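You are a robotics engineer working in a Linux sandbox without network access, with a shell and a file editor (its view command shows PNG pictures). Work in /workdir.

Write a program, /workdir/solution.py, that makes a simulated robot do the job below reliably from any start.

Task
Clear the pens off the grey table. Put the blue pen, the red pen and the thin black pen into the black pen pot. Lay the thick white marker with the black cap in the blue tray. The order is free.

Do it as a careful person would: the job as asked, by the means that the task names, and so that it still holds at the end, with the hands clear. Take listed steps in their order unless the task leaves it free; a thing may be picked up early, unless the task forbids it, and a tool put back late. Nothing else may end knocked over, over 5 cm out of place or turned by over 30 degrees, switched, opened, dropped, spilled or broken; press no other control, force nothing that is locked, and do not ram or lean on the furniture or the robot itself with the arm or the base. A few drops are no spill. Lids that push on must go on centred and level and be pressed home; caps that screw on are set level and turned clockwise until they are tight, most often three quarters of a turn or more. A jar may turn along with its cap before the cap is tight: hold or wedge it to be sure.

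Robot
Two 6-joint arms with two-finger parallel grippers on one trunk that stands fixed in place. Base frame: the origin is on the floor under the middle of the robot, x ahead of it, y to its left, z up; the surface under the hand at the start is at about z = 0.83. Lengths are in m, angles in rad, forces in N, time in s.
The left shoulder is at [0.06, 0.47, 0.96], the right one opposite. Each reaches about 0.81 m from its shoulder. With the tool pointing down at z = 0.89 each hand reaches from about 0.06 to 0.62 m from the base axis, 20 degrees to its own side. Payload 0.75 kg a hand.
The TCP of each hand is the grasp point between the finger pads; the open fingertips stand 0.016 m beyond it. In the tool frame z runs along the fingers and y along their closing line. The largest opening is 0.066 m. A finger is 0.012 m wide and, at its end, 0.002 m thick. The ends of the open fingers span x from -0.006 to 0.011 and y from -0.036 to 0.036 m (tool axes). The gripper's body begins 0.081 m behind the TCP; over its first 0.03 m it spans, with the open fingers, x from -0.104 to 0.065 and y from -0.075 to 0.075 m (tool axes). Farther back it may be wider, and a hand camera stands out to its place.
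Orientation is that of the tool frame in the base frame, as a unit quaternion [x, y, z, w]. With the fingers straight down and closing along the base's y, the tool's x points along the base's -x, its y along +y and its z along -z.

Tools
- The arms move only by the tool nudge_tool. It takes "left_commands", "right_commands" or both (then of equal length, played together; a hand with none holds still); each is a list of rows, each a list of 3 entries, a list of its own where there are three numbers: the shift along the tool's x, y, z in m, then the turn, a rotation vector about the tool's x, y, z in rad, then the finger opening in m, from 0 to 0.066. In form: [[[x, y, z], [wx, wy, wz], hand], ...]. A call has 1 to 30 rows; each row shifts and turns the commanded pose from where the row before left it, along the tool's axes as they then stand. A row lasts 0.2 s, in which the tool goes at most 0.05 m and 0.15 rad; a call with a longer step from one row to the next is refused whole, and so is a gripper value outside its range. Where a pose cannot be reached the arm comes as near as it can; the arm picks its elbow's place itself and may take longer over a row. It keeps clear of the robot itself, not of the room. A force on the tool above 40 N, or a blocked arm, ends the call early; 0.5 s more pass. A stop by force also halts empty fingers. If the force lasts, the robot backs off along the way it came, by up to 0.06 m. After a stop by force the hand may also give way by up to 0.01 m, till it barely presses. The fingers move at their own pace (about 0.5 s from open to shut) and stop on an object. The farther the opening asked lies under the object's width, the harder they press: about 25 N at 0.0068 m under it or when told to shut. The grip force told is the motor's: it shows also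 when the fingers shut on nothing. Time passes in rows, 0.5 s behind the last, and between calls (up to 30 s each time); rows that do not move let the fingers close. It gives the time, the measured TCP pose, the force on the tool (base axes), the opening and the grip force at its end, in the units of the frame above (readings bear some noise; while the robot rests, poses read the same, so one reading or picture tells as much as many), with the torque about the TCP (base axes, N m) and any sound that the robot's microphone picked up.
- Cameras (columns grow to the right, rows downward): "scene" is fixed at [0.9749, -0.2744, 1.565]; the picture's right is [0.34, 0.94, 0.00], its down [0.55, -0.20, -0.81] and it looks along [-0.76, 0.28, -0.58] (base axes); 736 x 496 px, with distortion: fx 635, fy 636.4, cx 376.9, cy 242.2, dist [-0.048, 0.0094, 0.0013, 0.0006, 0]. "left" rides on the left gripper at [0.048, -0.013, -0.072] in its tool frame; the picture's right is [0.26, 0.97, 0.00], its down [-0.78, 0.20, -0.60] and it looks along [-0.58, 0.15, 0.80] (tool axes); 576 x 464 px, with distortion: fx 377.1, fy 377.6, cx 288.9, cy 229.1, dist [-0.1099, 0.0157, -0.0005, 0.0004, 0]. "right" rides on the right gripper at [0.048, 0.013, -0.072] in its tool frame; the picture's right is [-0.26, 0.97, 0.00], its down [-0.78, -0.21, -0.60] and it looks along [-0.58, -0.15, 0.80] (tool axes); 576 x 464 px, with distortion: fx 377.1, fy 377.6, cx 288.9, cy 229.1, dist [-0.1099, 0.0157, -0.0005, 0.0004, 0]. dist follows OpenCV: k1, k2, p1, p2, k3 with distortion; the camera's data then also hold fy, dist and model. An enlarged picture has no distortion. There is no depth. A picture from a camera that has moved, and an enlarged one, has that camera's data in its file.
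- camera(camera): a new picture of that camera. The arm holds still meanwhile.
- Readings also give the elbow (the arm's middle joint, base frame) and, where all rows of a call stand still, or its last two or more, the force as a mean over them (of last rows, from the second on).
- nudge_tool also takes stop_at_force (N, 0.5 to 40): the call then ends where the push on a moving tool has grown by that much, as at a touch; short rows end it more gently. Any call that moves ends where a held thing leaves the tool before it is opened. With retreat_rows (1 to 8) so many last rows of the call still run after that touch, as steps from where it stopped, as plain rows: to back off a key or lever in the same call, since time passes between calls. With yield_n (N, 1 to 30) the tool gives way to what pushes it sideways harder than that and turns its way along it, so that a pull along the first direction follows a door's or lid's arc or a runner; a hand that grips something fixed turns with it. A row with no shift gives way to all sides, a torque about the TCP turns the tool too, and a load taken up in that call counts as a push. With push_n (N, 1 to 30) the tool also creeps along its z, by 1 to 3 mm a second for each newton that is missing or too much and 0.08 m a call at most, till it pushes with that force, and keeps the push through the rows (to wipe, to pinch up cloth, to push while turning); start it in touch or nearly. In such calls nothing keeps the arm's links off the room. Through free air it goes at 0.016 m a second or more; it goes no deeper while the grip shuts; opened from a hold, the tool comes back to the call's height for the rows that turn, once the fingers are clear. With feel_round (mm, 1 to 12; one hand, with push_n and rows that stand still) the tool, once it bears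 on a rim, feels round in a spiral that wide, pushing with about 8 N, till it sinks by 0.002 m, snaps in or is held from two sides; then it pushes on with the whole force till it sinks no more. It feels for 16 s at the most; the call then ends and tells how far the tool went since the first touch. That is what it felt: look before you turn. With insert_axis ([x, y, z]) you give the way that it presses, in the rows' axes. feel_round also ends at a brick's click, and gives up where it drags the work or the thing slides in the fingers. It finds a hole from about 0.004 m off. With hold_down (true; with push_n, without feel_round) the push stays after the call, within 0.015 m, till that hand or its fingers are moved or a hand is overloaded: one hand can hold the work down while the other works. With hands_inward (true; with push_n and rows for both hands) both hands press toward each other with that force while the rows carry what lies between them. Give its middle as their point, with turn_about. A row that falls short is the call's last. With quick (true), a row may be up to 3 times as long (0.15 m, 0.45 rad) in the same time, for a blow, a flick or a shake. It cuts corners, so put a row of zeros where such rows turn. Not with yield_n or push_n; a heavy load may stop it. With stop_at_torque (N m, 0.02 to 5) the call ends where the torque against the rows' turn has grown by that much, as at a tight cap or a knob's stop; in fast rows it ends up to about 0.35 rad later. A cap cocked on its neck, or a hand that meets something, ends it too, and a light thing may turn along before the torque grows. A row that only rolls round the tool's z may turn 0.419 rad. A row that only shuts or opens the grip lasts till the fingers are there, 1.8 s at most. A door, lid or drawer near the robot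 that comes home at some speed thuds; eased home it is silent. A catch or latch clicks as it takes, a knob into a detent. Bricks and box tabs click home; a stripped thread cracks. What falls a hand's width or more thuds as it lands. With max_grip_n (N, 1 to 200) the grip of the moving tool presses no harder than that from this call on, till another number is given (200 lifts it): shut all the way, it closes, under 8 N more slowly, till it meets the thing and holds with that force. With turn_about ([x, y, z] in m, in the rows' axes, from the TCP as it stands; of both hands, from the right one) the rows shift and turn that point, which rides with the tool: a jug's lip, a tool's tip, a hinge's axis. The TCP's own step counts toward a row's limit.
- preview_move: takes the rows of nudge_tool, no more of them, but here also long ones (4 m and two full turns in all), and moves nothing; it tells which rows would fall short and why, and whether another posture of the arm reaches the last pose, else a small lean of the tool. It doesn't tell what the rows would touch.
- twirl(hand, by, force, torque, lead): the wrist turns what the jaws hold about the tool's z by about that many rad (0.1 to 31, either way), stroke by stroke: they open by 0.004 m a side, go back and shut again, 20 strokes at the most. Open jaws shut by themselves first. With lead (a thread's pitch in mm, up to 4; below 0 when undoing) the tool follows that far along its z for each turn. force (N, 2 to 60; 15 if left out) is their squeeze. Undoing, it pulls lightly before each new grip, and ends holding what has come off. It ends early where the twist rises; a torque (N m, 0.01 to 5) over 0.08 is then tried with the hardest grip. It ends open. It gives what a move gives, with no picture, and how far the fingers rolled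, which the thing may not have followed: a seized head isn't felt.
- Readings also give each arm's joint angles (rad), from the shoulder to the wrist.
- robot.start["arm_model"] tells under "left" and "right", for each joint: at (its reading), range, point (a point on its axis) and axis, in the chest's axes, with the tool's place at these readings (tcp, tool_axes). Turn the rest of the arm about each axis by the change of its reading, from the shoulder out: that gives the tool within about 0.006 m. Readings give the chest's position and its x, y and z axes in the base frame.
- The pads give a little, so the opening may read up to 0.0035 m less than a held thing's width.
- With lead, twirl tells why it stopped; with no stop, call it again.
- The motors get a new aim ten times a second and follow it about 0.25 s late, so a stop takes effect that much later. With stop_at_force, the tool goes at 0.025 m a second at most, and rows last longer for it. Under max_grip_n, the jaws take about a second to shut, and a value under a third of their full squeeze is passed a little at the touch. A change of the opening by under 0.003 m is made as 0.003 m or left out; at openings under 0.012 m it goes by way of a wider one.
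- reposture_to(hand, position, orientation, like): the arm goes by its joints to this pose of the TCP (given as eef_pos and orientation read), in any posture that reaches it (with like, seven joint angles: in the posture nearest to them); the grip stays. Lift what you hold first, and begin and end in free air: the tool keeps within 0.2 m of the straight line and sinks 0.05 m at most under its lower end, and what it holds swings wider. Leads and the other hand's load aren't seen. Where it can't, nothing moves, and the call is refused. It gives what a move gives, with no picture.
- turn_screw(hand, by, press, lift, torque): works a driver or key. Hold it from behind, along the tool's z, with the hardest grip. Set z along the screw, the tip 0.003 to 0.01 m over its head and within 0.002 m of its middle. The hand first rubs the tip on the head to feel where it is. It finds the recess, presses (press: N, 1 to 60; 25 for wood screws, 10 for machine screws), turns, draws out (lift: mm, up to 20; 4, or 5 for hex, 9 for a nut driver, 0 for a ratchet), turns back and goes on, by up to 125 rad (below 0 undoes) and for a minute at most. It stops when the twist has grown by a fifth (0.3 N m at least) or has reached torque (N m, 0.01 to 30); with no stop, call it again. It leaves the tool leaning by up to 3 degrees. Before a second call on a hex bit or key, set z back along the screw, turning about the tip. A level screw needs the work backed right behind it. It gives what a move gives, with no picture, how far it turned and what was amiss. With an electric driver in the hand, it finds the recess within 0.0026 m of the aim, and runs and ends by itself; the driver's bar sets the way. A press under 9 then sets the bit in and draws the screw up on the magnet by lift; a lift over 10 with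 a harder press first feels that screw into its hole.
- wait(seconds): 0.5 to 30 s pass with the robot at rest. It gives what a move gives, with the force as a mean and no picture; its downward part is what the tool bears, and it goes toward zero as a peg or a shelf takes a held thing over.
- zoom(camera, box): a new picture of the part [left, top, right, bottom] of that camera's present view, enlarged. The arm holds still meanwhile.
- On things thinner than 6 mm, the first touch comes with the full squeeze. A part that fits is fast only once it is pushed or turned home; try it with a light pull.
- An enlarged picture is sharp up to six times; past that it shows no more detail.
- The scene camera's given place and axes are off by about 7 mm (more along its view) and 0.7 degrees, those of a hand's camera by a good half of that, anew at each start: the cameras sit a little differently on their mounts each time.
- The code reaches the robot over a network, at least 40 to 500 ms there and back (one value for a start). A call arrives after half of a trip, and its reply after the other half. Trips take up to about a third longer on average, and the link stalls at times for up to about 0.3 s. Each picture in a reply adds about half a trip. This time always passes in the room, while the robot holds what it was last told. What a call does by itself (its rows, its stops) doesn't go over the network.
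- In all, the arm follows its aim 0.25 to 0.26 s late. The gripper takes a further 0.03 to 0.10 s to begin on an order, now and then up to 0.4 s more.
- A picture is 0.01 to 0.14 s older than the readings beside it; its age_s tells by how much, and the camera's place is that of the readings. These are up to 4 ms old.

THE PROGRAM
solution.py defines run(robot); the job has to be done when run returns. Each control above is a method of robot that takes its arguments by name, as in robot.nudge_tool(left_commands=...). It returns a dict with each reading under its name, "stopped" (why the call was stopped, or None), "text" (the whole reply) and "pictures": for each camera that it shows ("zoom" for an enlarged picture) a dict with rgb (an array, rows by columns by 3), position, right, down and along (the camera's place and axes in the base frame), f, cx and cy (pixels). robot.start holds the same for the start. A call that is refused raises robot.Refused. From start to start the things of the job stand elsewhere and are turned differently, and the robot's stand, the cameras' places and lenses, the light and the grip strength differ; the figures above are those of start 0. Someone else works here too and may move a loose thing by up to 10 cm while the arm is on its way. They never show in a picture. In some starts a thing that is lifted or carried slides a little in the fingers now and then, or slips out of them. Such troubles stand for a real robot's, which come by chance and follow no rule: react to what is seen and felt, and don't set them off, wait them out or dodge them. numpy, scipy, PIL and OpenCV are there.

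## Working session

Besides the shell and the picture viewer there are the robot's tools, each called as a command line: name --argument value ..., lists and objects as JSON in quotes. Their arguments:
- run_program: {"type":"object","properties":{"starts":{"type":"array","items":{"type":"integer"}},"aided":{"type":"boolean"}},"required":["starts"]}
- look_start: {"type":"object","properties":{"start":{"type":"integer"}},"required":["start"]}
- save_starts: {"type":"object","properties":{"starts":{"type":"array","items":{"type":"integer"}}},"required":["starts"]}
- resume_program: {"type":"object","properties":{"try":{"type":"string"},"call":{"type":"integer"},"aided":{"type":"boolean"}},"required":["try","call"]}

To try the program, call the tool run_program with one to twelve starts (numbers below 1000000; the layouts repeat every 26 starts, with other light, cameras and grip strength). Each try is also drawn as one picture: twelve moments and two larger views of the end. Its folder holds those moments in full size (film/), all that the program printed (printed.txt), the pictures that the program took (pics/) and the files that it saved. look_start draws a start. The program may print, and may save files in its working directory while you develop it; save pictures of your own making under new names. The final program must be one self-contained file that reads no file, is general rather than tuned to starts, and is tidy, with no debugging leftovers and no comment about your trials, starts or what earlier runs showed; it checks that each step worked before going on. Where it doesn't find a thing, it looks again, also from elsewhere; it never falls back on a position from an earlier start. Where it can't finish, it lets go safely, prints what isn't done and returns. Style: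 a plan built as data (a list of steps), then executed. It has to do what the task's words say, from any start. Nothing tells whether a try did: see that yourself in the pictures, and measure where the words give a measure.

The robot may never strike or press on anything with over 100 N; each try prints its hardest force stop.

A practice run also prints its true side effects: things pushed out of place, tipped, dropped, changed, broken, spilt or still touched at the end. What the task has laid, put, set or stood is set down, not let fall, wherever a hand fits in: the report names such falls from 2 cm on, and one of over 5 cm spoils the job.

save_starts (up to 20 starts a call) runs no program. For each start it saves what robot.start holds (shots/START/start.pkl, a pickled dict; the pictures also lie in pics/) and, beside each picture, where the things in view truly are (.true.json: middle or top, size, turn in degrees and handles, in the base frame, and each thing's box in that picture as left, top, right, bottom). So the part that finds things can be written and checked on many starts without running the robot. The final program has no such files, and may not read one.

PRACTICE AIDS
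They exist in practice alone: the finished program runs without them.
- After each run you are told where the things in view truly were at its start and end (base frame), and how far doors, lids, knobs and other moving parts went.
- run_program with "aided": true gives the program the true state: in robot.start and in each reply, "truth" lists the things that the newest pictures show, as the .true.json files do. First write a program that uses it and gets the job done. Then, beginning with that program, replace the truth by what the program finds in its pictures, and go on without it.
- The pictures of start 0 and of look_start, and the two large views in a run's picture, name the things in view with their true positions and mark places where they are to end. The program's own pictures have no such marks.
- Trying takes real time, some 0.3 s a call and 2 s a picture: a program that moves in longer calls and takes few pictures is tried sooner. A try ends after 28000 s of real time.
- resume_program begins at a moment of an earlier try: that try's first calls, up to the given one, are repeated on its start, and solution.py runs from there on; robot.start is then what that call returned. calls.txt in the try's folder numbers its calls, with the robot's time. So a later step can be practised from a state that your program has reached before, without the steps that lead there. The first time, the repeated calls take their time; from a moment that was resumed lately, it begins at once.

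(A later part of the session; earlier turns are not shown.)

View /workdir/tmp/m12.png

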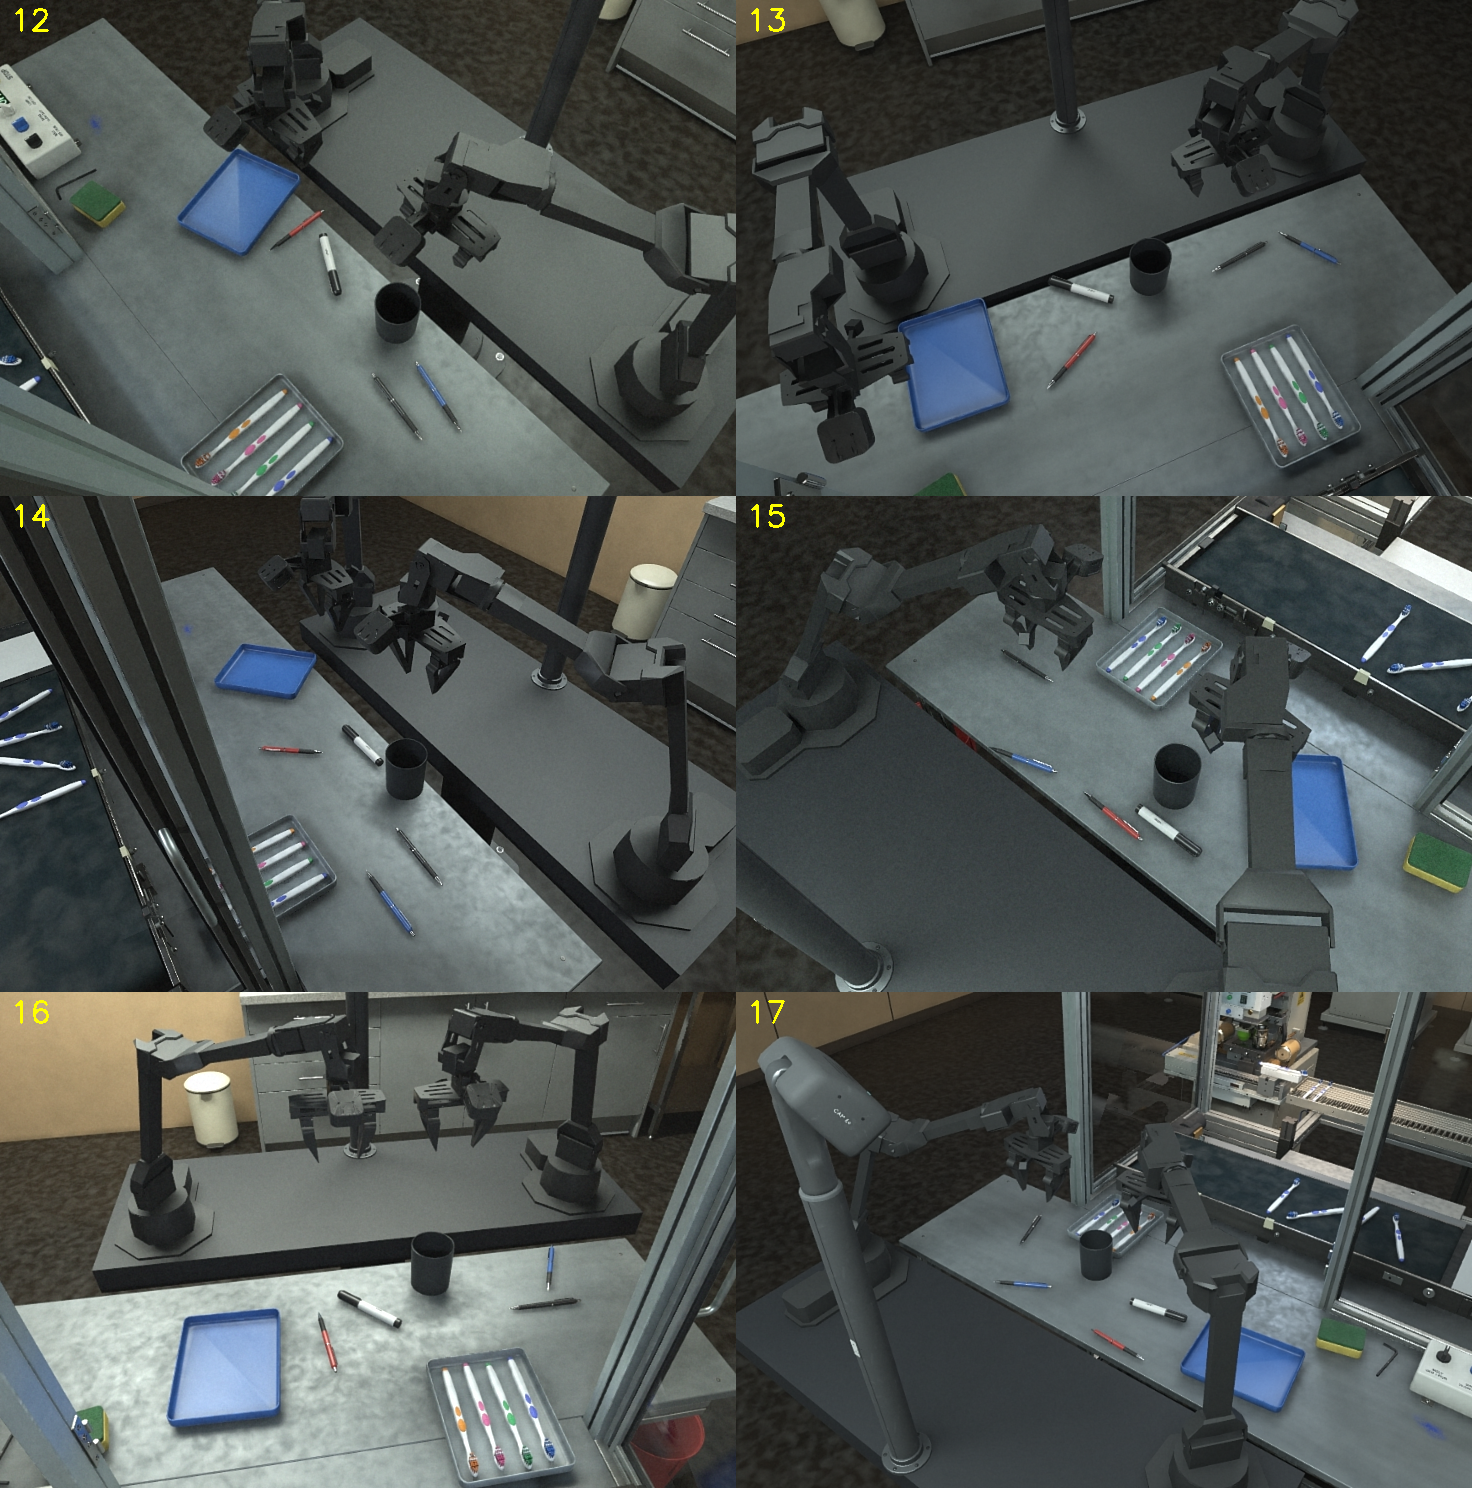

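View /workdir/tmp/m18.png

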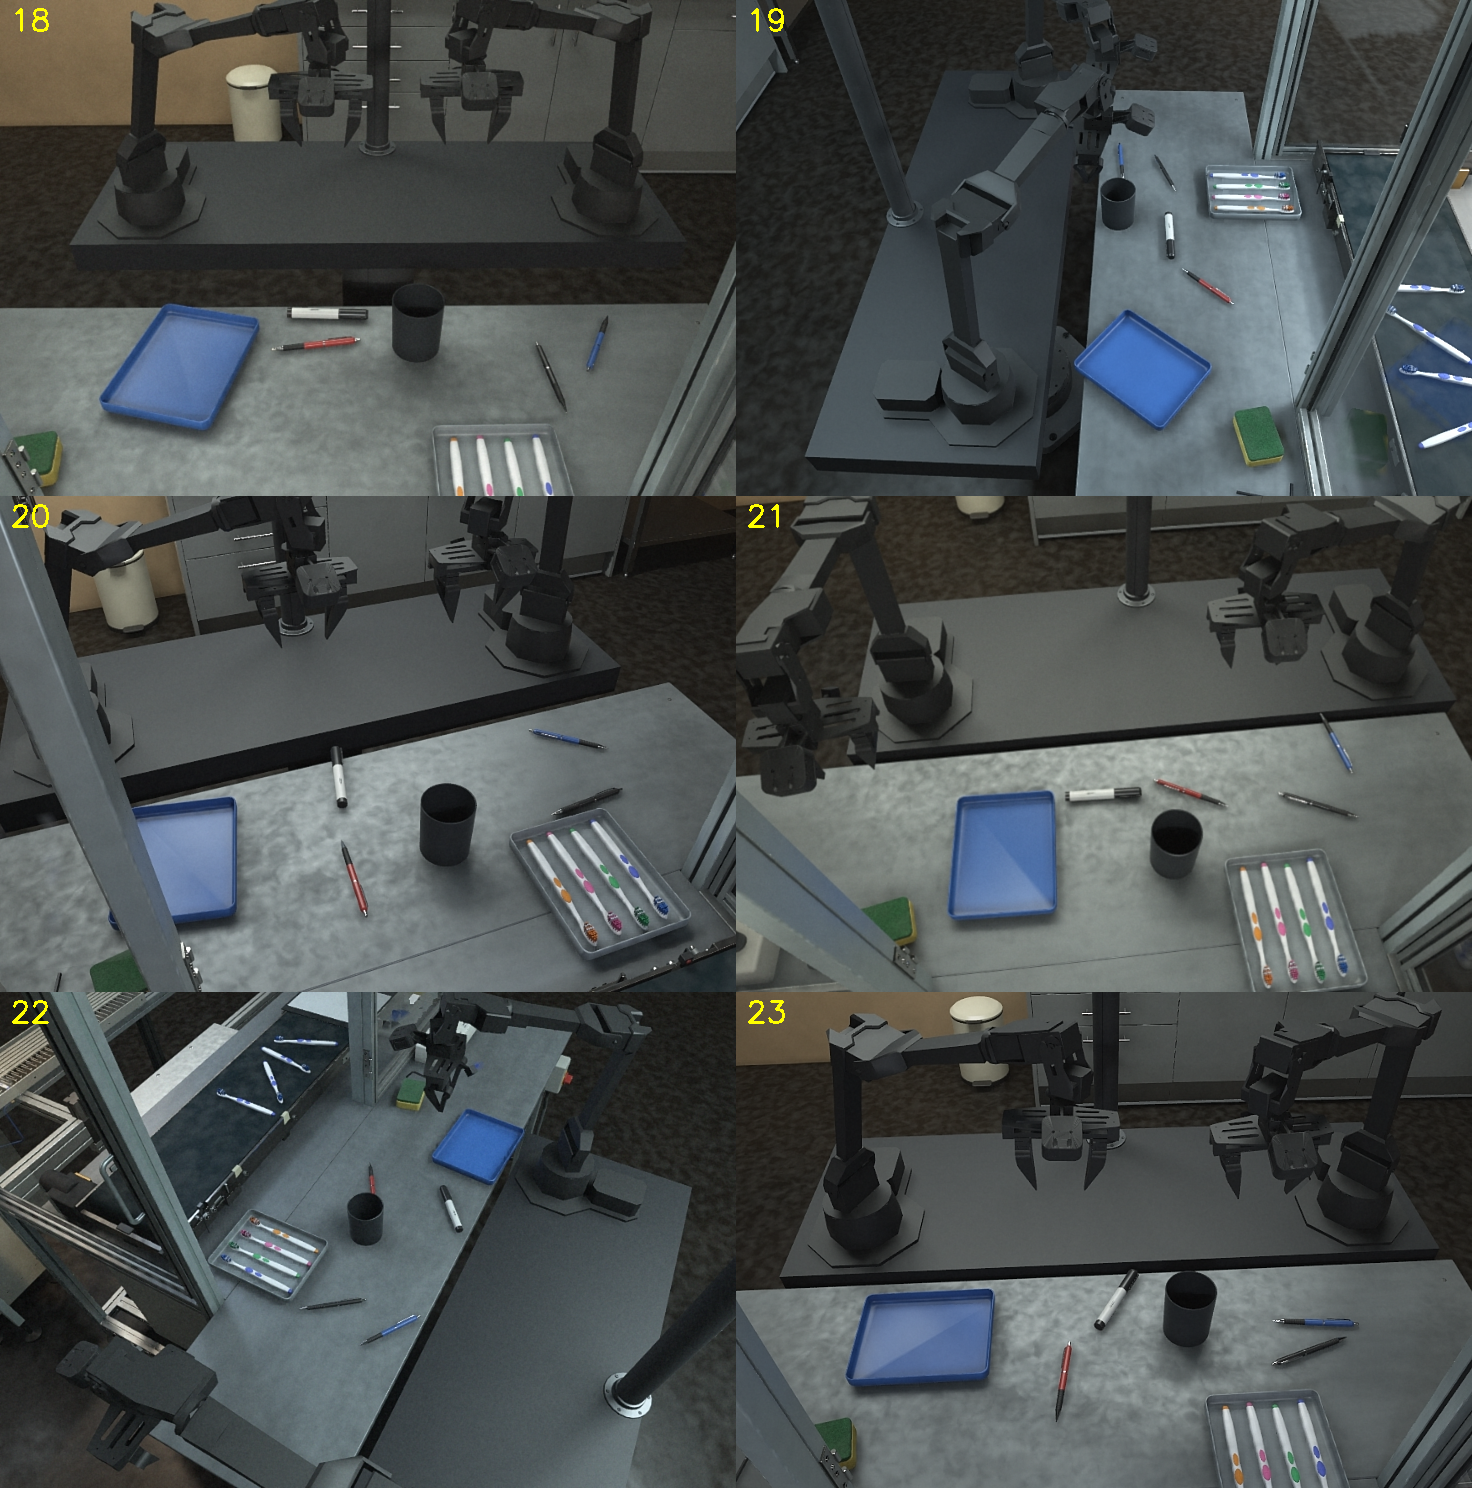

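```bash
cd /workdir; cat > dev.py <<'E'
import pickle,json,cv2,numpy as np
from scipy.spatial.transform import Rotation as Rot
from scipy.optimize import least_squares
def load(s): return pickle.load(open(f'shots/{s}/start.pkl','rb'))
def truth(s,c): return json.load(open(f'shots/{s}/pics/000_{c}.true.json'))['things']
def camR(p): return np.stack([p['right'],p['down'],p['along']],1).astype(float)
def proj(p,X,R=None,t=None):
    R=camR(p) if R is None else R; t=np.array(p['position']) if t is None else t
    q=(np.asarray(X)-t)@R; x=q[...,0]/q[...,2]; y=q[...,1]/q[...,2]
    k1,k2,p1,p2,k3=p.get('dist',np.zeros(5)); r2=x*x+y*y; g=1+k1*r2+k2*r2*r2+k3*r2**3
    xd=x*g+2*p1*x*y+p2*(r2+2*x*x); yd=y*g+p1*(r2+2*y*y)+2*p2*x*y
    return np.stack([p['f']*xd+p['cx'],p.get('fy',p['f'])*yd+p['cy']],-1)
A=np.linspace(0,2*np.pi,24,endpoint=False)
def shape(t):
    if 'centre' not in t or 'yaw' not in t: return None
    c=np.array(t['centre']); y=np.radians(t['yaw']); u=np.array([np.cos(y),np.sin(y),0]); v=np.array([-u[1],u[0],0]); z=np.array([0,0,1.])
    if t.get('tilt',0)>3: return None
    ring=lambda s,r:[c+u*s+r*(v*np.cos(a)+z*np.sin(a)) for a in A]
    if t['name']=='pen': return np.array(ring(.071,.002)+ring(-.071,.002)+ring(.058,.005)+ring(-.058,.005))
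    if t['name']=='marker pen': return np.array(ring(.0675,.008)+ring(-.0675,.008))
    if t['name']=='pen pot': return np.array([c+z*h+.039*(u*np.cos(a)+v*np.sin(a)) for a in A for h in(-.048,.047)])
    if t['name'] in('blue tray','grey tray'):
        r=.012
        return np.array([c+z*h+u*(i*(.085-r)+r*np.cos(a))+v*(j*(.1075-r)+r*np.sin(a)) for a in A for h in(-.011,.011) for i in(-1,1) for j in(-1,1)])
def fitcam(p,things,W,H,sp=0.02,sr=0.1):
    obs=[(shape(t),np.array(t['box'],float)) for t in things if 'box' in t and shape(t) is not None]
    R0=camR(p); t0=np.array(p['position'],float)
    def f(x):
        R=Rot.from_rotvec(x[:3]).as_matrix()@R0; r=[]
        for X,b in obs:
            uv=proj(p,X,R,t0+x[3:]); bb=np.r_[uv.min(0),uv.max(0)]
            ok=[b[0]>2,b[1]>2,b[2]<W-2,b[3]<H-2]
            if all(ok): r+=list(bb-b)
        return np.r_[r,x[:3]/sr,x[3:]/sp]
    o=least_squares(f,np.zeros(6),loss='soft_l1',f_scale=1.5)
    return o.x,len(o.fun)-6,np.sqrt(np.mean(o.fun[:-6]**2)) if len(o.fun)>6 else 0
E
python3 -c "
from dev import *
np.set_printoptions(precision=1,suppress=True,linewidth=200)
for s in range(40):
    d=load(s); out=f'{s:2d}'
    for c in ('scene','left','right'):
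        p=d['pictures'][c]; H,W=p['rgb'].shape[:2]
        x,n,e=fitcam(p,truth(s,c),W,H)
        out+=f' | {np.degrees(x[:3])} {x[3:]*1000} n{n} e{e:.1f}' if n>=12 else ' | -'
    print(out)
print(set((load(s)['pictures']['left']['f'],load(s)['pictures']['scene']['f']) for s in range(10)))
for s in range(6):
    d=load(s)
    for c in ('left','right'):
        R=Rot.from_quat(d[c+'_orientation']).as_matrix(); p=d['pictures'][c]
        print(s,c,(R.T@(p['position']-np.array(d[c+'_eef_pos'])))*1000,np.round(R.T@p['along']*100),np.round(R.T@p['right']*100),p['f'],p['rgb'].shape)
"
```

```text
 0 | [-0.9 -0.7  0.9] [-0.3  6.4  7.2] n24 e0.8 | [-0.7 -0.8 -1. ] [-7.4 -6.2 -5. ] n12 e2.7 | -
 1 | [ 0.3  0.5 -0.2] [ 0.4  3.9 -3.1] n24 e0.6 | [-1.3  0.9  1.4] [-1.5 -4.9  0.2] n12 e1.3 | -
 2 | [ 1.   0.5 -0.7] [3.3 1.9 7.6] n28 e3.2 | - | -
 3 | [ 0.6  0.9 -0.6] [ 3.2 -4.5 -3.7] n28 e0.6 | [-1.5 -0.7 -2.9] [-7.4  6.7  3.4] n20 e20.1 | [ 3.7 -2.5  1.1] [-14.  -16.6  10. ] n16 e27.3
 4 | [1.1 0.9 0.2] [0.4 1.4 5.2] n24 e0.6 | - | -
 5 | [-0.4  0.4 -0.5] [ 10.2  -0.4 -10.1] n24 e5.3 | [-2.4  1.2 -0.2] [-7.7 -0.4 -0. ] n20 e26.5 | [ 5.4 23.8  2. ] [161.9 -35.5  96.4] n12 e19.6
 6 | [-0.5  0.2  0.3] [-12.2 -12.7 -12.1] n20 e0.4 | [-0.4 -0.4 -1.9] [-8.7 13.8  4.3] n12 e1.5 | [-1.8  4.1 -1. ] [ 7.2 46.  21.6] n12 e2.4
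 7 | [-0.2  0.1  0.1] [ -8.6   2.8 -14.9] n24 e0.5 | [ 2.6 -1.  -2.7] [  0.4 -10.1 -13. ] n12 e0.6 | -
 8 | [-0.1  0.8 -0.4] [ 9.2 -0.8  2.9] n28 e0.5 | [-1.8  3.2 -0.7] [1.8 7.6 7.1] n16 e1.1 | -
 9 | [0.4 0.2 0.7] [ -4.5  -9.5 -10.7] n24 e0.5 | [2.8 2.4 1. ] [ -1.1 -14.7   7. ] n12 e19.5 | -
10 | [0.2 0.1 0.6] [ 20.    0.5 -10.4] n24 e0.5 | [ 5.9 -0.5 -5.1] [  4.7 -28.7   7.2] n12 e20.3 | [5.4 2.8 1.9] [  7.1 -31.3  -1.1] n12 e7.0
11 | [0.5 0.4 0.4] [-6.6 -2.7 10.3] n24 e0.8 | [-0.4  0.  -3.5] [-2.3  1.2 -5. ] n20 e19.0 | [ 0.2 -0.5  0.3] [-10.4  -1.7   4.3] n12 e16.4
12 | [ 0.4  0.8 -0.7] [12.3  0.1  4.5] n24 e0.5 | [-0.7  0.  -1.1] [-2.4 -6.5 -7.1] n12 e1.3 | -
13 | [-0.2  0.2  0. ] [ -8.8  -5.2 -11.5] n28 e0.5 | [ 4.1 -3.6  1.4] [ -6.1 -15.1  -9.1] n12 e0.9 | -
14 | [ 0.1 -0.4 -0.3] [-0.3  0.6 17. ] n28 e3.3 | [-1.6 -0.3  0.9] [-0.2 -7.6 12.1] n16 e14.8 | -
15 | [0.8 0.4 0.7] [ 9.  -0.2 -5.6] n28 e8.3 | - | -
16 | [-0.2  1.  -0.2] [ 6.1  1.  -8. ] n24 e0.5 | [ 0.2 -2.9  4.4] [-19.   -2.9  -5.9] n16 e12.8 | [-1.1 -3.2  2.2] [-12.8   3.5 -10.1] n12 e0.6
17 | [ 0.2 -0.3 -0.1] [ 7.1  3.7 -3.2] n28 e0.7 | [5.2 1.7 0.4] [  3.4 -12.1   7.4] n12 e2.7 | -
18 | [ 1.2  1.  -0.2] [10.9 -9.5 -8.4] n24 e0.4 | [ 2.5  2.1 -1.6] [10.2 -1.8  6. ] n12 e1.0 | [-0.2  2.9 -1.8] [ 8.6 -7.3  1.4] n12 e1.0
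19 | [ 0.2  0.7 -0.2] [ 5.8 -0.9  0.8] n28 e0.7 | [ 0.9 -4.2  1.6] [-2.5 -9.4 -3.5] n16 e4.4 | [5.  2.7 1.6] [ -5.  -15.6  13.8] n16 e14.1
20 | [-0.2  0.1 -0.8] [  1.5  -1.6 -13.2] n28 e0.6 | [-0.3  2.2 -0.7] [  3.  -12.5   3.3] n20 e22.1 | -
21 | [-0.3  0.3 -0.2] [ 6.5 -8.  -4.3] n24 e0.5 | [ 7.8  2.6 -2.1] [ 26.  -43.6  24.3] n12 e7.4 | -
22 | [-0.5 -0.1 -0.9] [ 9.4  3.8 -7.3] n24 e2.4 | - | -
23 | [ 0.8 -0.1 -0.2] [ 4.1 -9.9  2.5] n24 e0.5 | [ 4.8 -1.7  0.9] [ -0.2 -12.5 -12.1] n12 e0.8 | -
24 | [0.4 0.5 0.4] [ 6.4 -3.9  1.7] n28 e0.5 | [0.3 2.4 0.6] [5.7 7.2 7.4] n12 e5.8 | [17.2  5.1 10.1] [  66.9 -158.1   -5.7] n12 e33.9
25 | [-0.2  0.2  0.3] [11.   1.7 -4.3] n24 e0.7 | [ 3.8 -1.4  3.2] [ -2.  -13.2  -7.7] n12 e0.5 | -
26 | [0.2 0.1 0.3] [21.7 -9.5  8.2] n28 e1.0 | [-0.7 -0.5 -1. ] [ 4.8 -7.9 -3.3] n12 e12.9 | -
27 | [ 0.1  0.1 -0.4] [10.2 -2.7 -8.8] n24 e0.7 | [-1.1 -0.4  0.8] [-8.2 -2.8 -3.2] n12 e0.7 | -
28 | [0.4 0.4 0.9] [-4.9 -0.7 -7.7] n28 e0.6 | - | -
29 | [ 0.9  0.9 -0.2] [ 5.7 -7.6 -8.7] n28 e0.6 | [-1.7 -0.5 -3.1] [-6.5  4.7  8.4] n20 e25.0 | [ 2.4 -4.3 -0.2] [-18.9  -4.8   3.1] n12 e1.0
30 | [-0.5  0.3  0.9] [ 6.2 12.4 11. ] n24 e2.9 | - | -
31 | [-0.2  0.8  0.1] [ 1.8  1.2 -1.5] n24 e3.1 | [-2.6  3.4  0.4] [ 4.8 -5.4  5.9] n16 e17.5 | -
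32 | [-0.6 -0.9  0.3] [-6.6  4.8  1.8] n24 e0.6 | [ -1.  -31.7  -4.8] [-179.5   32.6  -99.9] n12 e21.6 | [5.7 0.4 0.4] [ -1.5 -10.2  -8. ] n12 e1.6
33 | [0.9 0.2 0.9] [ 2.3 -5.9 -4.8] n28 e0.6 | [ 2.4 -0.7 -2.4] [ 1.2 -3.1 -7. ] n12 e0.3 | -
34 | [0.3 0.7 0.8] [ -0.3   3.5 -11.7] n28 e0.5 | [-1.2  3.3 -1.2] [4.6 6.9 2. ] n12 e0.3 | -
35 | [-0.1  0.2 -0.4] [-3.7 -3.6 -2. ] n28 e0.5 | [0.5 1.8 0.8] [-2.6 -6.4  2.2] n12 e0.9 | -
36 | [0.6 0.5 0.4] [9.7 3.5 1.8] n28 e0.5 | [ 2.7 -1.4 -1.7] [ -1.1 -28.   -0. ] n16 e16.3 | -
37 | [ 0.5 -0.   0.3] [ 4.1 -6.3  0.1] n24 e0.5 | [-0.7 -0.1 -3.7] [-2.8 -3.2 -3.4] n20 e21.6 | -
38 | [-0.9  0.3 -0.6] [14.1 -3.9  4. ] n24 e0.6 | [-1.4 -0.3 -1.7] [-3.7 -9.  -6.2] n16 e3.8 | -
39 | [0.4 0.8 0.2] [11.5 -7.  -6.6] n24 e0.5 | [ 4.4 -3.   1.5] [  3.4 -13.3 -17.7] n12 e1.1 | -
{(377.1, 456.7), (377.1, 508.0), (377.1, 609.2), (377.1, 635.0), (377.1, 638.2), (377.1, 602.4), (377.1, 644.5), (377.1, 493.5), (377.1, 566.5), (377.1, 583.6)}
0 left [ 47.4 -13.1 -72.3] [-58.  15.  80.] [26. 97.  0.] 377.1 (464, 576, 3)
0 right [ 47.8  13.  -71.3] [-57. -15.  80.] [-26.  97.   0.] 377.1 (464, 576, 3)
1 left [ 49.3 -12.6 -72.3] [-58.  15.  80.] [26. 97. -0.] 377.1 (464, 576, 3)
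1 right [ 48.4  12.3 -70. ] [-58. -15.  80.] [-26.  97.   0.] 377.1 (464, 576, 3)
2 left [ 47.6 -12.6 -72.4] [-58.  16.  80.] [26. 97. -0.] 377.1 (464, 576, 3)
2 right [ 47.7  12.7 -71.4] [-58. -15.  80.] [-25.  97.   0.] 377.1 (464, 576, 3)
3 left [ 49.1 -11.8 -72.3] [-58.  15.  80.] [26. 97. -0.] 377.1 (464, 576, 3)
3 right [ 48.7  13.  -71.3] [-58. -15.  80.] [-25.  97.  -0.] 377.1 (464, 576, 3)
4 left [ 48.5 -13.7 -72.3] [-58.  15.  80.] [26. 97.  0.] 377.1 (464, 576, 3)
4 right [ 48.1  12.8 -71.6] [-58. -15.  80.] [-26.  97.   0.] 377.1 (464, 576, 3)
5 left [ 47.4 -13.6 -72.6] [-58.  15.  80.] [26. 97.  0.] 377.1 (464, 576, 3)
5 right [ 47.8  12.8 -71.1] [-58. -15.  80.] [-26.  97.   0.] 377.1 (464, 576, 3)
```

```bash
cd /workdir; cat > kin.py <<'E'
import numpy as np, cv2, pickle
from scipy.spatial.transform import Rotation as Rot
UP=np.array([0,0,1.])
SIDE={'left':-1,'right':1}
SH={'left':np.array([.06,.47,.96]),'right':np.array([.06,-.47,.96])}
T0=np.array([[0,0,1.],[0,1,0],[-1,0,0]])
def rot(v): return Rot.from_rotvec(v).as_matrix()
def fk(h,q):
    s=SIDE[h]; A=rot([0,0,s*q[0]]); el=SH[h]+A@rot([0,q[1],0])@[.06,0,.3]
    F=A@rot([0,q[1]+q[3]-np.pi/2,0]); w=el+F@[.3,0,0]
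    R=F@rot([s*q[4],0,0])@rot([0,q[5],0])@rot([s*q[6],0,0])@T0
    return w+.2*R[:,2],R
def ik(h,p,R):
    s=SIDE[h]; w=p-.2*R[:,2]-SH[h]; az=np.arctan2(w[1],w[0]); r=np.hypot(w[0],w[1]); d=np.hypot(r,w[2]); L=np.hypot(.06,.3)
    if d>L+.3: return []
    e=np.arctan2(w[2],r); a=np.arccos((L*L+d*d-.09)/(2*L*d)); b=np.arccos((.09+d*d-L*L)/(.6*d))
    q1=np.pi/2-np.arctan2(.06,.3)-e-a; pitch=b-e
    M=(rot([0,0,az])@rot([0,pitch,0])).T@R@T0.T
    out=[]
    for f in(1,-1):
        q5=f*np.arccos(np.clip(M[0,0],-1,1)); q4=np.arctan2(f*M[1,0],-f*M[2,0]); q6=np.arctan2(f*M[0,1],f*M[0,2])
        out.append(np.array([s*az,q1,0,pitch-q1+np.pi/2,s*q4,q5,s*q6]))
    return out
def tool(az,tilt):
    "tool whose -x side faces azimuth az, fingers tilted toward az"
    return rot([0,0,az])@rot([0,-tilt,0])@np.diag([-1,1,-1.])
class Rig:
    def __init__(s,robot):
        s.robot=robot; s.r=robot.start; s.log=[]
        s.cmd={h:s.pose(h) for h in SIDE}; s.w={h:.066 for h in SIDE}
    def pose(s,h): return np.array(s.r[h+'_eef_pos']),Rot.from_quat(s.r[h+'_orientation']).as_matrix()
    def keep(s,tag,r):
        s.r=r if 'left_eef_pos' in r else s.r
        s.log.append((tag,{k:v for k,v in r.items()},{h:s.cmd[h] for h in SIDE})); return r
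    def show(s,tag,h):
        p,R=s.pose(h); c,C=s.cmd[h]
        print(f"{tag:10s} t{s.r['time_s']:.1f} p{np.round(p,4)} err{np.round((p-c)*1000,1)} rot{np.round(np.degrees(Rot.from_matrix(R@C.T).as_rotvec()),1)} F{s.r[h+'_wrist_force']} w{s.r[h+'_width']} g{s.r[h+'_grasp_force']} q{np.round(s.r[h+'_joint angles'],2)} {s.r['stopped']}")
    def go(s,tag,h,p,R,w=None,step=.03,still=0,**kw):
        c,C=s.cmd[h]; w=s.w[h] if w is None else w; s.w[h]=w
        rv=Rot.from_matrix(C.T@R).as_rotvec(); n=int(max(1,np.ceil(np.linalg.norm(p-c)/step),np.ceil(np.linalg.norm(rv)/.14)))
        rows=[[list((C@rot(rv*i/n)).T@(p-c)/n),list(rv/n),w] for i in range(n)]+[[[0,0,0],[0,0,0],w]]*still
        s.cmd[h]=(np.array(p),R)
        r=s.keep(tag,s.robot.nudge_tool(**{h+'_commands':rows},**kw)); s.show(tag,h); return r
    def jump(s,tag,h,p,R,like=None):
        kw={} if like is None else {'like':list(like)}
        s.cmd[h]=(np.array(p),R)
        r=s.keep(tag,s.robot.reposture_to(hand=h,position=list(p),orientation=list(Rot.from_matrix(R).as_quat()),**kw)); s.show(tag,h); return r
    def cam(s,tag,c): return s.keep(tag,s.robot.camera(camera=c))
    def save(s): pickle.dump(s.log,open('log.pkl','wb'))
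E
python3 -c "
from kin import *; from dev import load
for s in range(4):
  d=load(s)
  for h in SIDE:
    p,R=fk(h,d[h+'_joint angles']); print(np.round(p-d[h+'_eef_pos'],4),np.round(Rot.from_matrix(R.T@Rot.from_quat(d[h+'_orientation']).as_matrix()).magnitude(),4),np.round(ik(h,p,R)[0]-d[h+'_joint angles'],4))
"
cat > e1.py <<'E'
def run(robot):
    g=Rig(robot); h='left'
    try:
        print(robot.start.keys())
        r=g.go('still',h,*g.cmd[h]); print(r['text']); print(r.keys(), r['pictures'].keys())
        g.go('still',h,*g.cmd[h])
        c=np.array([.42,.293,.835]); az=np.radians(95-180); u=np.array([np.cos(az),np.sin(az),0]); R=tool(az,np.radians(25))
        p=c-.045*u
        g.go('above',h,p-R[:,2]*.2,R)
        g.go('still',h,*g.cmd[h])
        g.cam('c',h)
        g.go('above',h,p-R[:,2]*.1,R,w=.04)
        g.cam('c',h)
        g.go('above',h,p-R[:,2]*.05,R)
        g.cam('c',h)
        r=g.go('touch',h,p+R[:,2]*.005,R,stop_at_force=5); print(r['text'])
        g.go('still',h,*g.cmd[h])
        g.cam('c',h)
        r=g.go('shut',h,*g.cmd[h],w=0); print(r['text'])
        g.cam('c',h)
        g.go('lift',h,g.cmd[h][0]+UP*.05,R)
        g.go('lift',h,g.cmd[h][0]+UP*.15,R)
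        g.cam('c',h)
        g.go('tilt',h,g.cmd[h][0],tool(az,np.radians(-45)))
        g.cam('c',h); r=g.cam('c','scene'); print(r['text']); print([t for t in r['truth'] if t['name']=='pen'] if isinstance(r['truth'],list) else r['truth'])
    finally: g.save()
E
cat kin.py e1.py > solution.py
```

```text
[-0.0002 -0.0006 -0.0001] 0.0021 [-0. -0.  0.  0. -0. -0. -0.]
[ 0.0004 -0.0001 -0.    ] 0.0021 [ 0.  0.  0. -0. -0.  0.  0.]
[ 0.0003 -0.0003  0.0001] 0.001 [ 0.  0.  0.  0.  0. -0.  0.]
[ 0.0003  0.     -0.0008] 0.0019 [ 0. -0.  0.  0.  0.  0.  0.]
[ 0.0002 -0.0003 -0.0004] 0.0007 [ 0.  0.  0. -0. -0. -0.  0.]
[ 0.0005 -0.0003 -0.0001] 0.0006 [ 0.  0.  0. -0.  0.  0.  0.]
[ 0.0002 -0.0001 -0.0004] 0.0013 [-0. -0.  0.  0.  0. -0.  0.]
[ 0.0003  0.0001 -0.0002] 0.0021 [ 0. -0.  0.  0.  0.  0.  0.]
```

run_program --starts '[0]' --aided true

```text
start 0: the program ran to its end; ended at 22 s after 20 calls; force stops 0; side effects: none; picture: runs/003_start0/film.png
truly, at the start (base frame, m): pen middle [0.224, 0.343, 0.835], turned -75.0 degrees; pen pot middle [0.263, 0.16, 0.878], turned 178.0 degrees; pen middle [0.42, 0.293, 0.835], turned 95.0 degrees; pen middle [0.394, -0.003, 0.835], turned 26.0 degrees; marker pen middle [0.371, -0.1, 0.839], turned 25.0 degrees; blue tray top [0.312, -0.311, 0.832], turned 163.0 degrees; blue tray middle [0.312, -0.311, 0.841], turned 163.0 degrees; blank pink-grip toothbrush middle [0.572, 0.171, 0.843], turned 0.0 degrees; blank green-grip toothbrush middle [0.577, 0.209, 0.843], turned 0.0 degrees; blank orange-grip toothbrush middle [0.575, 0.133, 0.843], turned -1.0 degrees; blank toothbrush middle [0.572, 0.247, 0.843], turned -1.0 degrees; grey tray middle [0.575, 0.19, 0.841], turned -90.0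 degrees
truly, at the end (base frame, m): pen middle [0.224, 0.343, 0.835], turned -75.0 degrees; pen pot middle [0.263, 0.16, 0.878], turned 178.0 degrees; pen middle [0.383, 0.258, 0.836], turned 95.0 degrees; pen middle [0.394, -0.003, 0.835], turned 26.0 degrees; marker pen middle [0.371, -0.1, 0.839], turned 25.0 degrees; blue tray top [0.312, -0.311, 0.832], turned 163.0 degrees; blank toothbrush middle [0.572, 0.247, 0.843], turned -1.0 degrees; blank green-grip toothbrush middle [0.577, 0.209, 0.843], turned 0.0 degrees; grey tray middle [0.575, 0.19, 0.841], turned -90.0 degrees; blank pink-grip toothbrush middle [0.572, 0.171, 0.843], turned 0.0 degrees; blank orange-grip toothbrush middle [0.575, 0.133, 0.843], turned -1.0 degrees; blue tray middle [0.312, -0.311, 0.841], turned 163.0 degrees
56, 0.333, 0.0, 0.944, 0.002, 1.878, 1.054]
right_elbow: [0.1361, -0.336, 1.224]
left joints allow a turn about the tool's z of: [1.222, -4.712]
chest position: [-0.0003, -0.0003, 0.96]
chest axes: [[1.0, 0.0, 0.0002], [0.0, 1.0, 0.0], [-0.0002, 0.0, 1.0]]
stopped in row 2 (left hand): the force on the tool changed by as much as was asked; the commanded pose now lies on the row's line, as far along as the tool got
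still      t13.3 p[0.4185 0.3397 0.8492] err[ 2.2  4.  18.7] rot[-0.7 -0.7  0. ] F[0.6, -0.5, 1.7] w0.0405 g1.0 q[ 0.13  0.26  0.    2.07  0.62  0.81 -1.8 ] None
shut       t14.9 p[0.4183 0.3397 0.8492] err[ 2.   4.  18.7] rot[-0.8 -0.6 -0.1] F[1.1, -1.2, 0.9] w0.0 g17.3 q[ 0.13  0.26  0.    2.07  0.62  0.81 -1.8 ] None
time_s: 14.9
left_eef_pos: [0.4183, 0.3397, 0.8492]
left_orientation: [0.66, 0.718, -0.148, 0.168]
left_wrist_force: [1.1, -1.2, 0.9]
left_mean force: [0.75, 0.05, 0.88]
left_wrist_torque: [0.06, 0.07, -0.09]
left_width: 0.0
left_grasp_force: 17.3
left_joint angles: [0.126, 0.257, 0.0, 2.072, 0.625, 0.808, -1.799]
left_elbow: [0.1929, 0.4529, 1.235]
right_eef_pos: [0.2762, -0.0877, 1.1111]
right_orientation: [-0.001, 1.0, -0.005, -0.003]
right_wrist_force: [1.0, 1.4, 1.4]
right_mean force: [0.79, 1.69, 1.35]
right_wrist_torque: [-0.06, 0.17, 0.0]
right_width: 0.066
right_grasp_force: 0.1
right_joint angles: [1.056, 0.333, 0.0, 0.944, 0.002, 1.876, 1.054]
right_elbow: [0.1361, -0.336, 1.224]
left joints allow a turn about the tool's z of: [1.222, -4.712]
chest position: [-0.0002, -0.0003, 0.96]
chest axes: [[1.0, 0.0, 0.0], [0.0, 1.0, 0.0], [0.0, 0.0, 1.0]]
lift       t16.4 p[0.4145 0.3399 0.8882] err[-1.8  4.2  7.7] rot[-0.7  0.7 -0. ] F[-0.9, -1.6, -9.9] w0.0 g17.4 q[ 0.13  0.17  0.    2.03  0.56  0.93 -1.69] None
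lift       t18.1 p[0.4165 0.3413 1.0377] err[0.2 5.6 7.2] rot[-0.8  0.8 -0.1] F[1.8, -1.3, -8.9] w0.0 g17.2 q[ 0.12 -0.01  0.    1.72  0.45  1.37 -1.44] None
tilt       t21.0 p[0.4149 0.3422 1.0503] err[-1.4  6.5 19.8] rot[-1.2 -0.7  0.3] F[-13.8, 11.3, -7.2] w0.0 g18.0 q[ 0.63  0.33  0.    1.34 -0.6   1.96 -0.94] None
taken
[{'name': 'pen', 'centre': [0.224, 0.343, 0.835], 'size': [0.142, 0.012, 0.01], 'yaw': -75.0, 'tilt': 0, 'foot_top_z': [0.83, 0.84]}, {'name': 'pen', 'centre': [0.383, 0.258, 0.836], 'size': [0.142, 0.012, 0.01], 'yaw': 95.0, 'tilt': 36, 'foot_top_z': [0.828, 0.843]}, {'name': 'pen', 'centre': [0.394, -0.003, 0.835], 'size': [0.142, 0.012, 0.01], 'yaw': 26.0, 'tilt': 0, 'foot_top_z': [0.83, 0.84]}]
```

```bash
cd /workdir; ls runs/003_start0 runs/003_start0/pics; cat runs/003_start0/calls.txt | cut -c1-200; grep -v "^left_\|^right_\|^chest" runs/003_start0/printed.txt | cut -c1-420 | head -24
```

```text
runs/003_start0:
calls.txt
film
film.png
log.pkl
pics
printed.txt
solution.py

runs/003_start0/pics:
000_left.json
000_left.png
000_right.json
000_right.png
000_scene.json
000_scene.png
006_left.json
006_left.png
008_left.json
008_left.png
010_left.json
010_left.png
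014_left.json
014_left.png
016_left.json
016_left.png
020_left.json
020_left.png
022_left.json
022_left.png
023_scene.json
023_scene.png
1 0.9 s nudge_tool
2 1.9 s nudge_tool
3 4.8 s nudge_tool
4 5.8 s nudge_tool
5 6.1 s camera
6 7.8 s nudge_tool
7 8.0 s camera
8 9.2 s nudge_tool
9 9.4 s camera
10 12.4 s nudge_tool
11 13.3 s nudge_tool
12 13.6 s camera
13 14.9 s nudge_tool
14 15.1 s camera
15 16.4 s nudge_tool
16 18.1 s nudge_tool
17 18.4 s camera
18 21.0 s nudge_tool
19 21.2 s camera
20 21.6 s camera
dict_keys(['stopped', 'text', 'time_s', 'left_eef_pos', 'left_orientation', 'left_wrist_force', 'left_wrist_torque', 'left_width', 'left_grasp_force', 'left_joint angles', 'left_elbow', 'right_eef_pos', 'right_orientation', 'right_wrist_force', 'right_wrist_torque', 'right_width', 'right_grasp_force', 'right_joint angles', 'right_elbow', 'chest position', 'chest axes', 'truth', 'pictures', 'arm_model'])
still      t0.9 p[0.3026 0.1856 1.1117] err[ 0.   0.  -0.1] rot[0. 0. 0.] F[2.7, -1.3, 2.2] w0.066 g0.1 q[0.87 0.07 0.   1.31 0.   1.77 0.86] None
time_s: 0.9
left joints allow a turn about the tool's z of: [3.84, -2.094]
dict_keys(['stopped', 'text', 'time_s', 'left_eef_pos', 'left_orientation', 'left_wrist_force', 'left_mean force', 'left_wrist_torque', 'left_width', 'left_grasp_force', 'left_joint angles', 'left_elbow', 'right_eef_pos', 'right_orientation', 'right_wrist_force', 'right_mean force', 'right_wrist_torque', 'right_width', 'right_grasp_force', 'right_joint angles', 'right_elbow', "left joints allow a turn about the tool'
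still      t1.9 p[0.3026 0.1856 1.1116] err[ 0.   0.  -0.2] rot[ 0.1 -0.  -0. ] F[2.5, -1.6, 2.8] w0.066 g0.1 q[0.87 0.07 0.   1.31 0.   1.77 0.86] None
above      t4.8 p[0.4055 0.4206 1.0161] err[-3.2 -1.4 -0.2] rot[-0.4  0.   0.1] F[-12.1, -2.3, -6.1] w0.066 g0.1 q[-0.11 -0.04  0.    1.83  0.45  1.38 -1.68] None
still      t5.8 p[0.4059 0.421  1.0162] err[-2.8 -1.  -0.1] rot[-0.7  0.1  0.1] F[-12.0, -3.2, -4.4] w0.066 g0.1 q[-0.11 -0.04  0.    1.83  0.46  1.38 -1.69] None
above      t7.8 p[0.4132 0.3803 0.9312] err[0.8 0.4 5.6] rot[-0.6 -0.3 -0. ] F[1.9, 1.7, 5.4] w0.04 g0.1 q[ 0.01  0.07  0.    2.    0.51  1.08 -1.72] None
above      t9.2 p[0.4158 0.3584 0.8863] err[ 1.6 -0.5  6. ] rot[-0.5 -0.4  0.1] F[2.5, 0.0, 6.1] w0.04 g0.2 q[ 0.08  0.17  0.    2.05  0.56  0.93 -1.75] None
touch      t12.4 p[0.4186 0.3397 0.8492] err[ 2.3  4.  18.7] rot[-0.7 -0.7  0. ] F[-0.9, -0.3, 1.9] w0.0406 g1.4 q[ 0.13  0.26  0.    2.07  0.62  0.81 -1.8 ] stopped in row 2 (left hand): the force on the tool changed by as much as was asked; the commanded pose now lies on the row's line, as far along as the tool got
time_s: 12.4
left joints allow a turn about the tool's z of: [1.222, -4.712]
stopped in row 2 (left hand): the force on the tool changed by as much as was asked; the commanded pose now lies on the row's line, as far along as the tool got
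still      t13.3 p[0.4185 0.3397 0.8492] err[ 2.2  4.  18.7] rot[-0.7 -0.7  0. ] F[0.6, -0.5, 1.7] w0.0405 g1.0 q[ 0.13  0.26  0.    2.07  0.62  0.81 -1.8 ] None
shut       t14.9 p[0.4183 0.3397 0.8492] err[ 2.   4.  18.7] rot[-0.8 -0.6 -0.1] F[1.1, -1.2, 0.9] w0.0 g17.3 q[ 0.13  0.26  0.    2.07  0.62  0.81 -1.8 ] None
time_s: 14.9
left joints allow a turn about the tool's z of: [1.222, -4.712]
lift       t16.4 p[0.4145 0.3399 0.8882] err[-1.8  4.2  7.7] rot[-0.7  0.7 -0. ] F[-0.9, -1.6, -9.9] w0.0 g17.4 q[ 0.13  0.17  0.    2.03  0.56  0.93 -1.69] None
lift       t18.1 p[0.4165 0.3413 1.0377] err[0.2 5.6 7.2] rot[-0.8  0.8 -0.1] F[1.8, -1.3, -8.9] w0.0 g17.2 q[ 0.12 -0.01  0.    1.72  0.45  1.37 -1.44] None
tilt       t21.0 p[0.4149 0.3422 1.0503] err[-1.4  6.5 19.8] rot[-1.2 -0.7  0.3] F[-13.8, 11.3, -7.2] w0.0 g18.0 q[ 0.63  0.33  0.    1.34 -0.6   1.96 -0.94] None
taken
[{'name': 'pen', 'centre': [0.224, 0.343, 0.835], 'size': [0.142, 0.012, 0.01], 'yaw': -75.0, 'tilt': 0, 'foot_top_z': [0.83, 0.84]}, {'name': 'pen', 'centre': [0.383, 0.258, 0.836], 'size': [0.142, 0.012, 0.01], 'yaw': 95.0, 'tilt': 36, 'foot_top_z': [0.828, 0.843]}, {'name': 'pen', 'centre': [0.394, -0.003, 0.835], 'size': [0.142, 0.012, 0.01], 'yaw': 26.0, 'tilt': 0, 'foot_top_z': [0.83, 0.84]}]
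```

View /workdir/runs/003_start0/film.png

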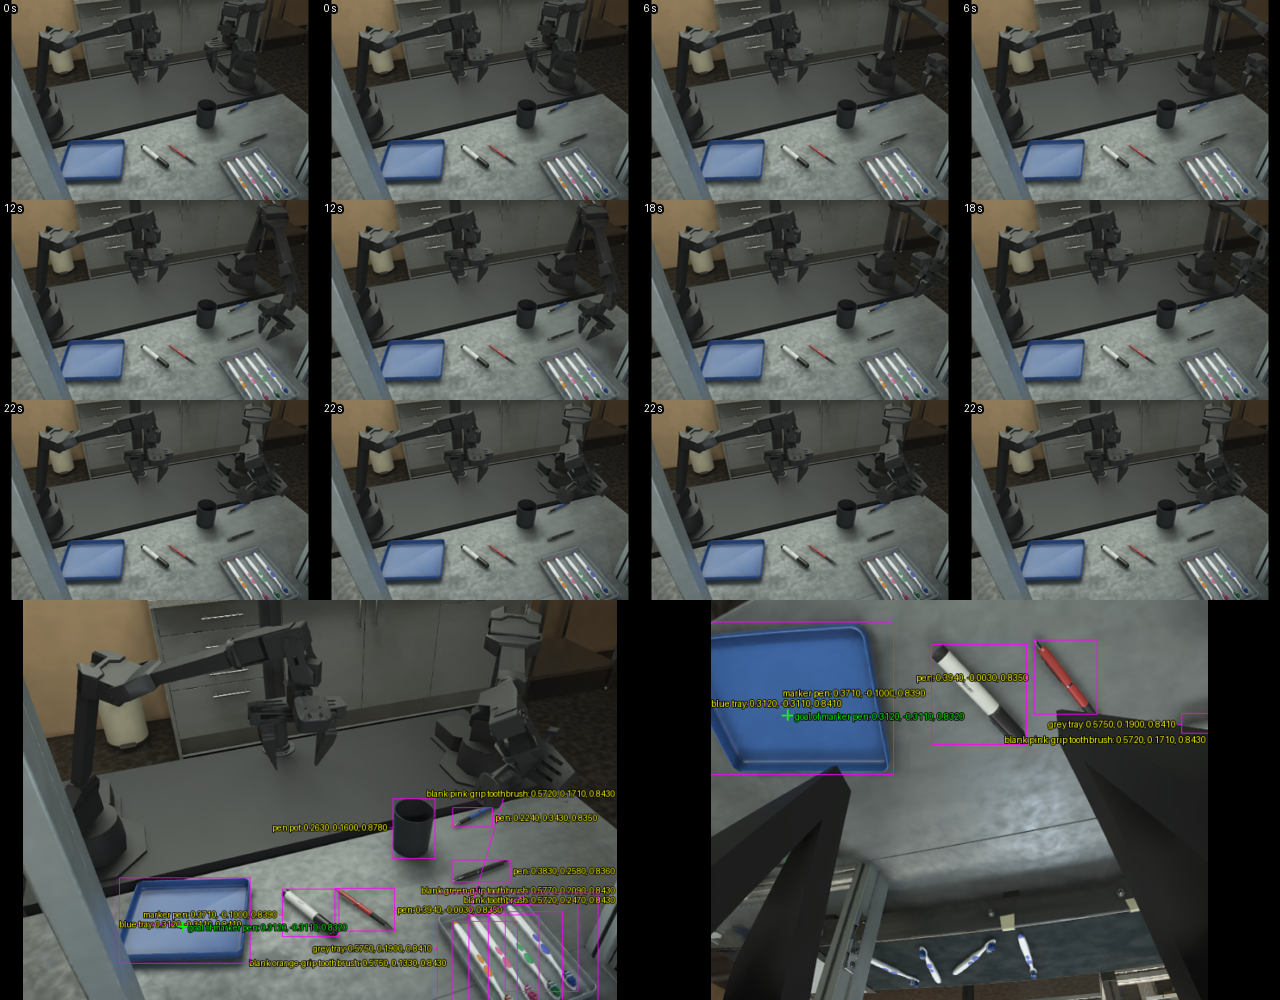

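```bash
cd /workdir; cat > sheet.py <<'E'
import sys,glob,cv2,numpy as np,os
def sheet(files,out,cols=3,w=480):
    ims=[]
    for f in files:
        im=cv2.imread(f) if isinstance(f,str) else f
        h=int(w*0.78); s=min(w/im.shape[1],h/im.shape[0]); im=cv2.resize(im,None,fx=s,fy=s,interpolation=cv2.INTER_AREA)
        c=np.zeros((h,w,3),np.uint8); c[:im.shape[0],:im.shape[1]]=im[:h,:w]
        if isinstance(f,str): cv2.putText(c,os.path.basename(f)[:-4],(5,15),0,.5,(0,255,255),1)
        ims.append(c)
    while len(ims)%cols: ims.append(ims[0]*0)
    cv2.imwrite(out,np.vstack([np.hstack(ims[i:i+cols]) for i in range(0,len(ims),cols)]))
if __name__=='__main__':
    sheet(sys.argv[3:],'tmp/s.png',int(sys.argv[1]),int(sys.argv[2]))
E
python3 sheet.py 3 480 runs/003_start0/pics/0{06,08,10,14,16,22}_left.png
python3 -c "
import pickle
for tag,r,c in pickle.load(open('runs/003_start0/log.pkl','rb')):
    print(tag,r.get('time_s'),[t['centre'] for t in r.get('truth',[]) if t['name']=='pen'], list(r.keys()) if tag=='c' and r['time_s']<7 else '')
"
```

```text
still 0.9 [[0.224, 0.343, 0.835], [0.42, 0.293, 0.835], [0.394, -0.003, 0.835]] 
still 1.9 [[0.224, 0.343, 0.835], [0.42, 0.293, 0.835], [0.394, -0.003, 0.835]] 
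above 4.8 [[0.224, 0.343, 0.835], [0.42, 0.293, 0.835], [0.394, -0.003, 0.835]] 
still 5.8 [[0.224, 0.343, 0.835], [0.42, 0.293, 0.835], [0.394, -0.003, 0.835]] Traceback (most recent call last):
  File "<string>", line 4, in <module>
    print(tag,r.get('time_s'),[t['centre'] for t in r.get('truth',[]) if t['name']=='pen'], list(r.keys()) if tag=='c' and r['time_s']<7 else '')
                                                                                                                           ~^^^^^^^^^^
KeyError: 'time_s'
```

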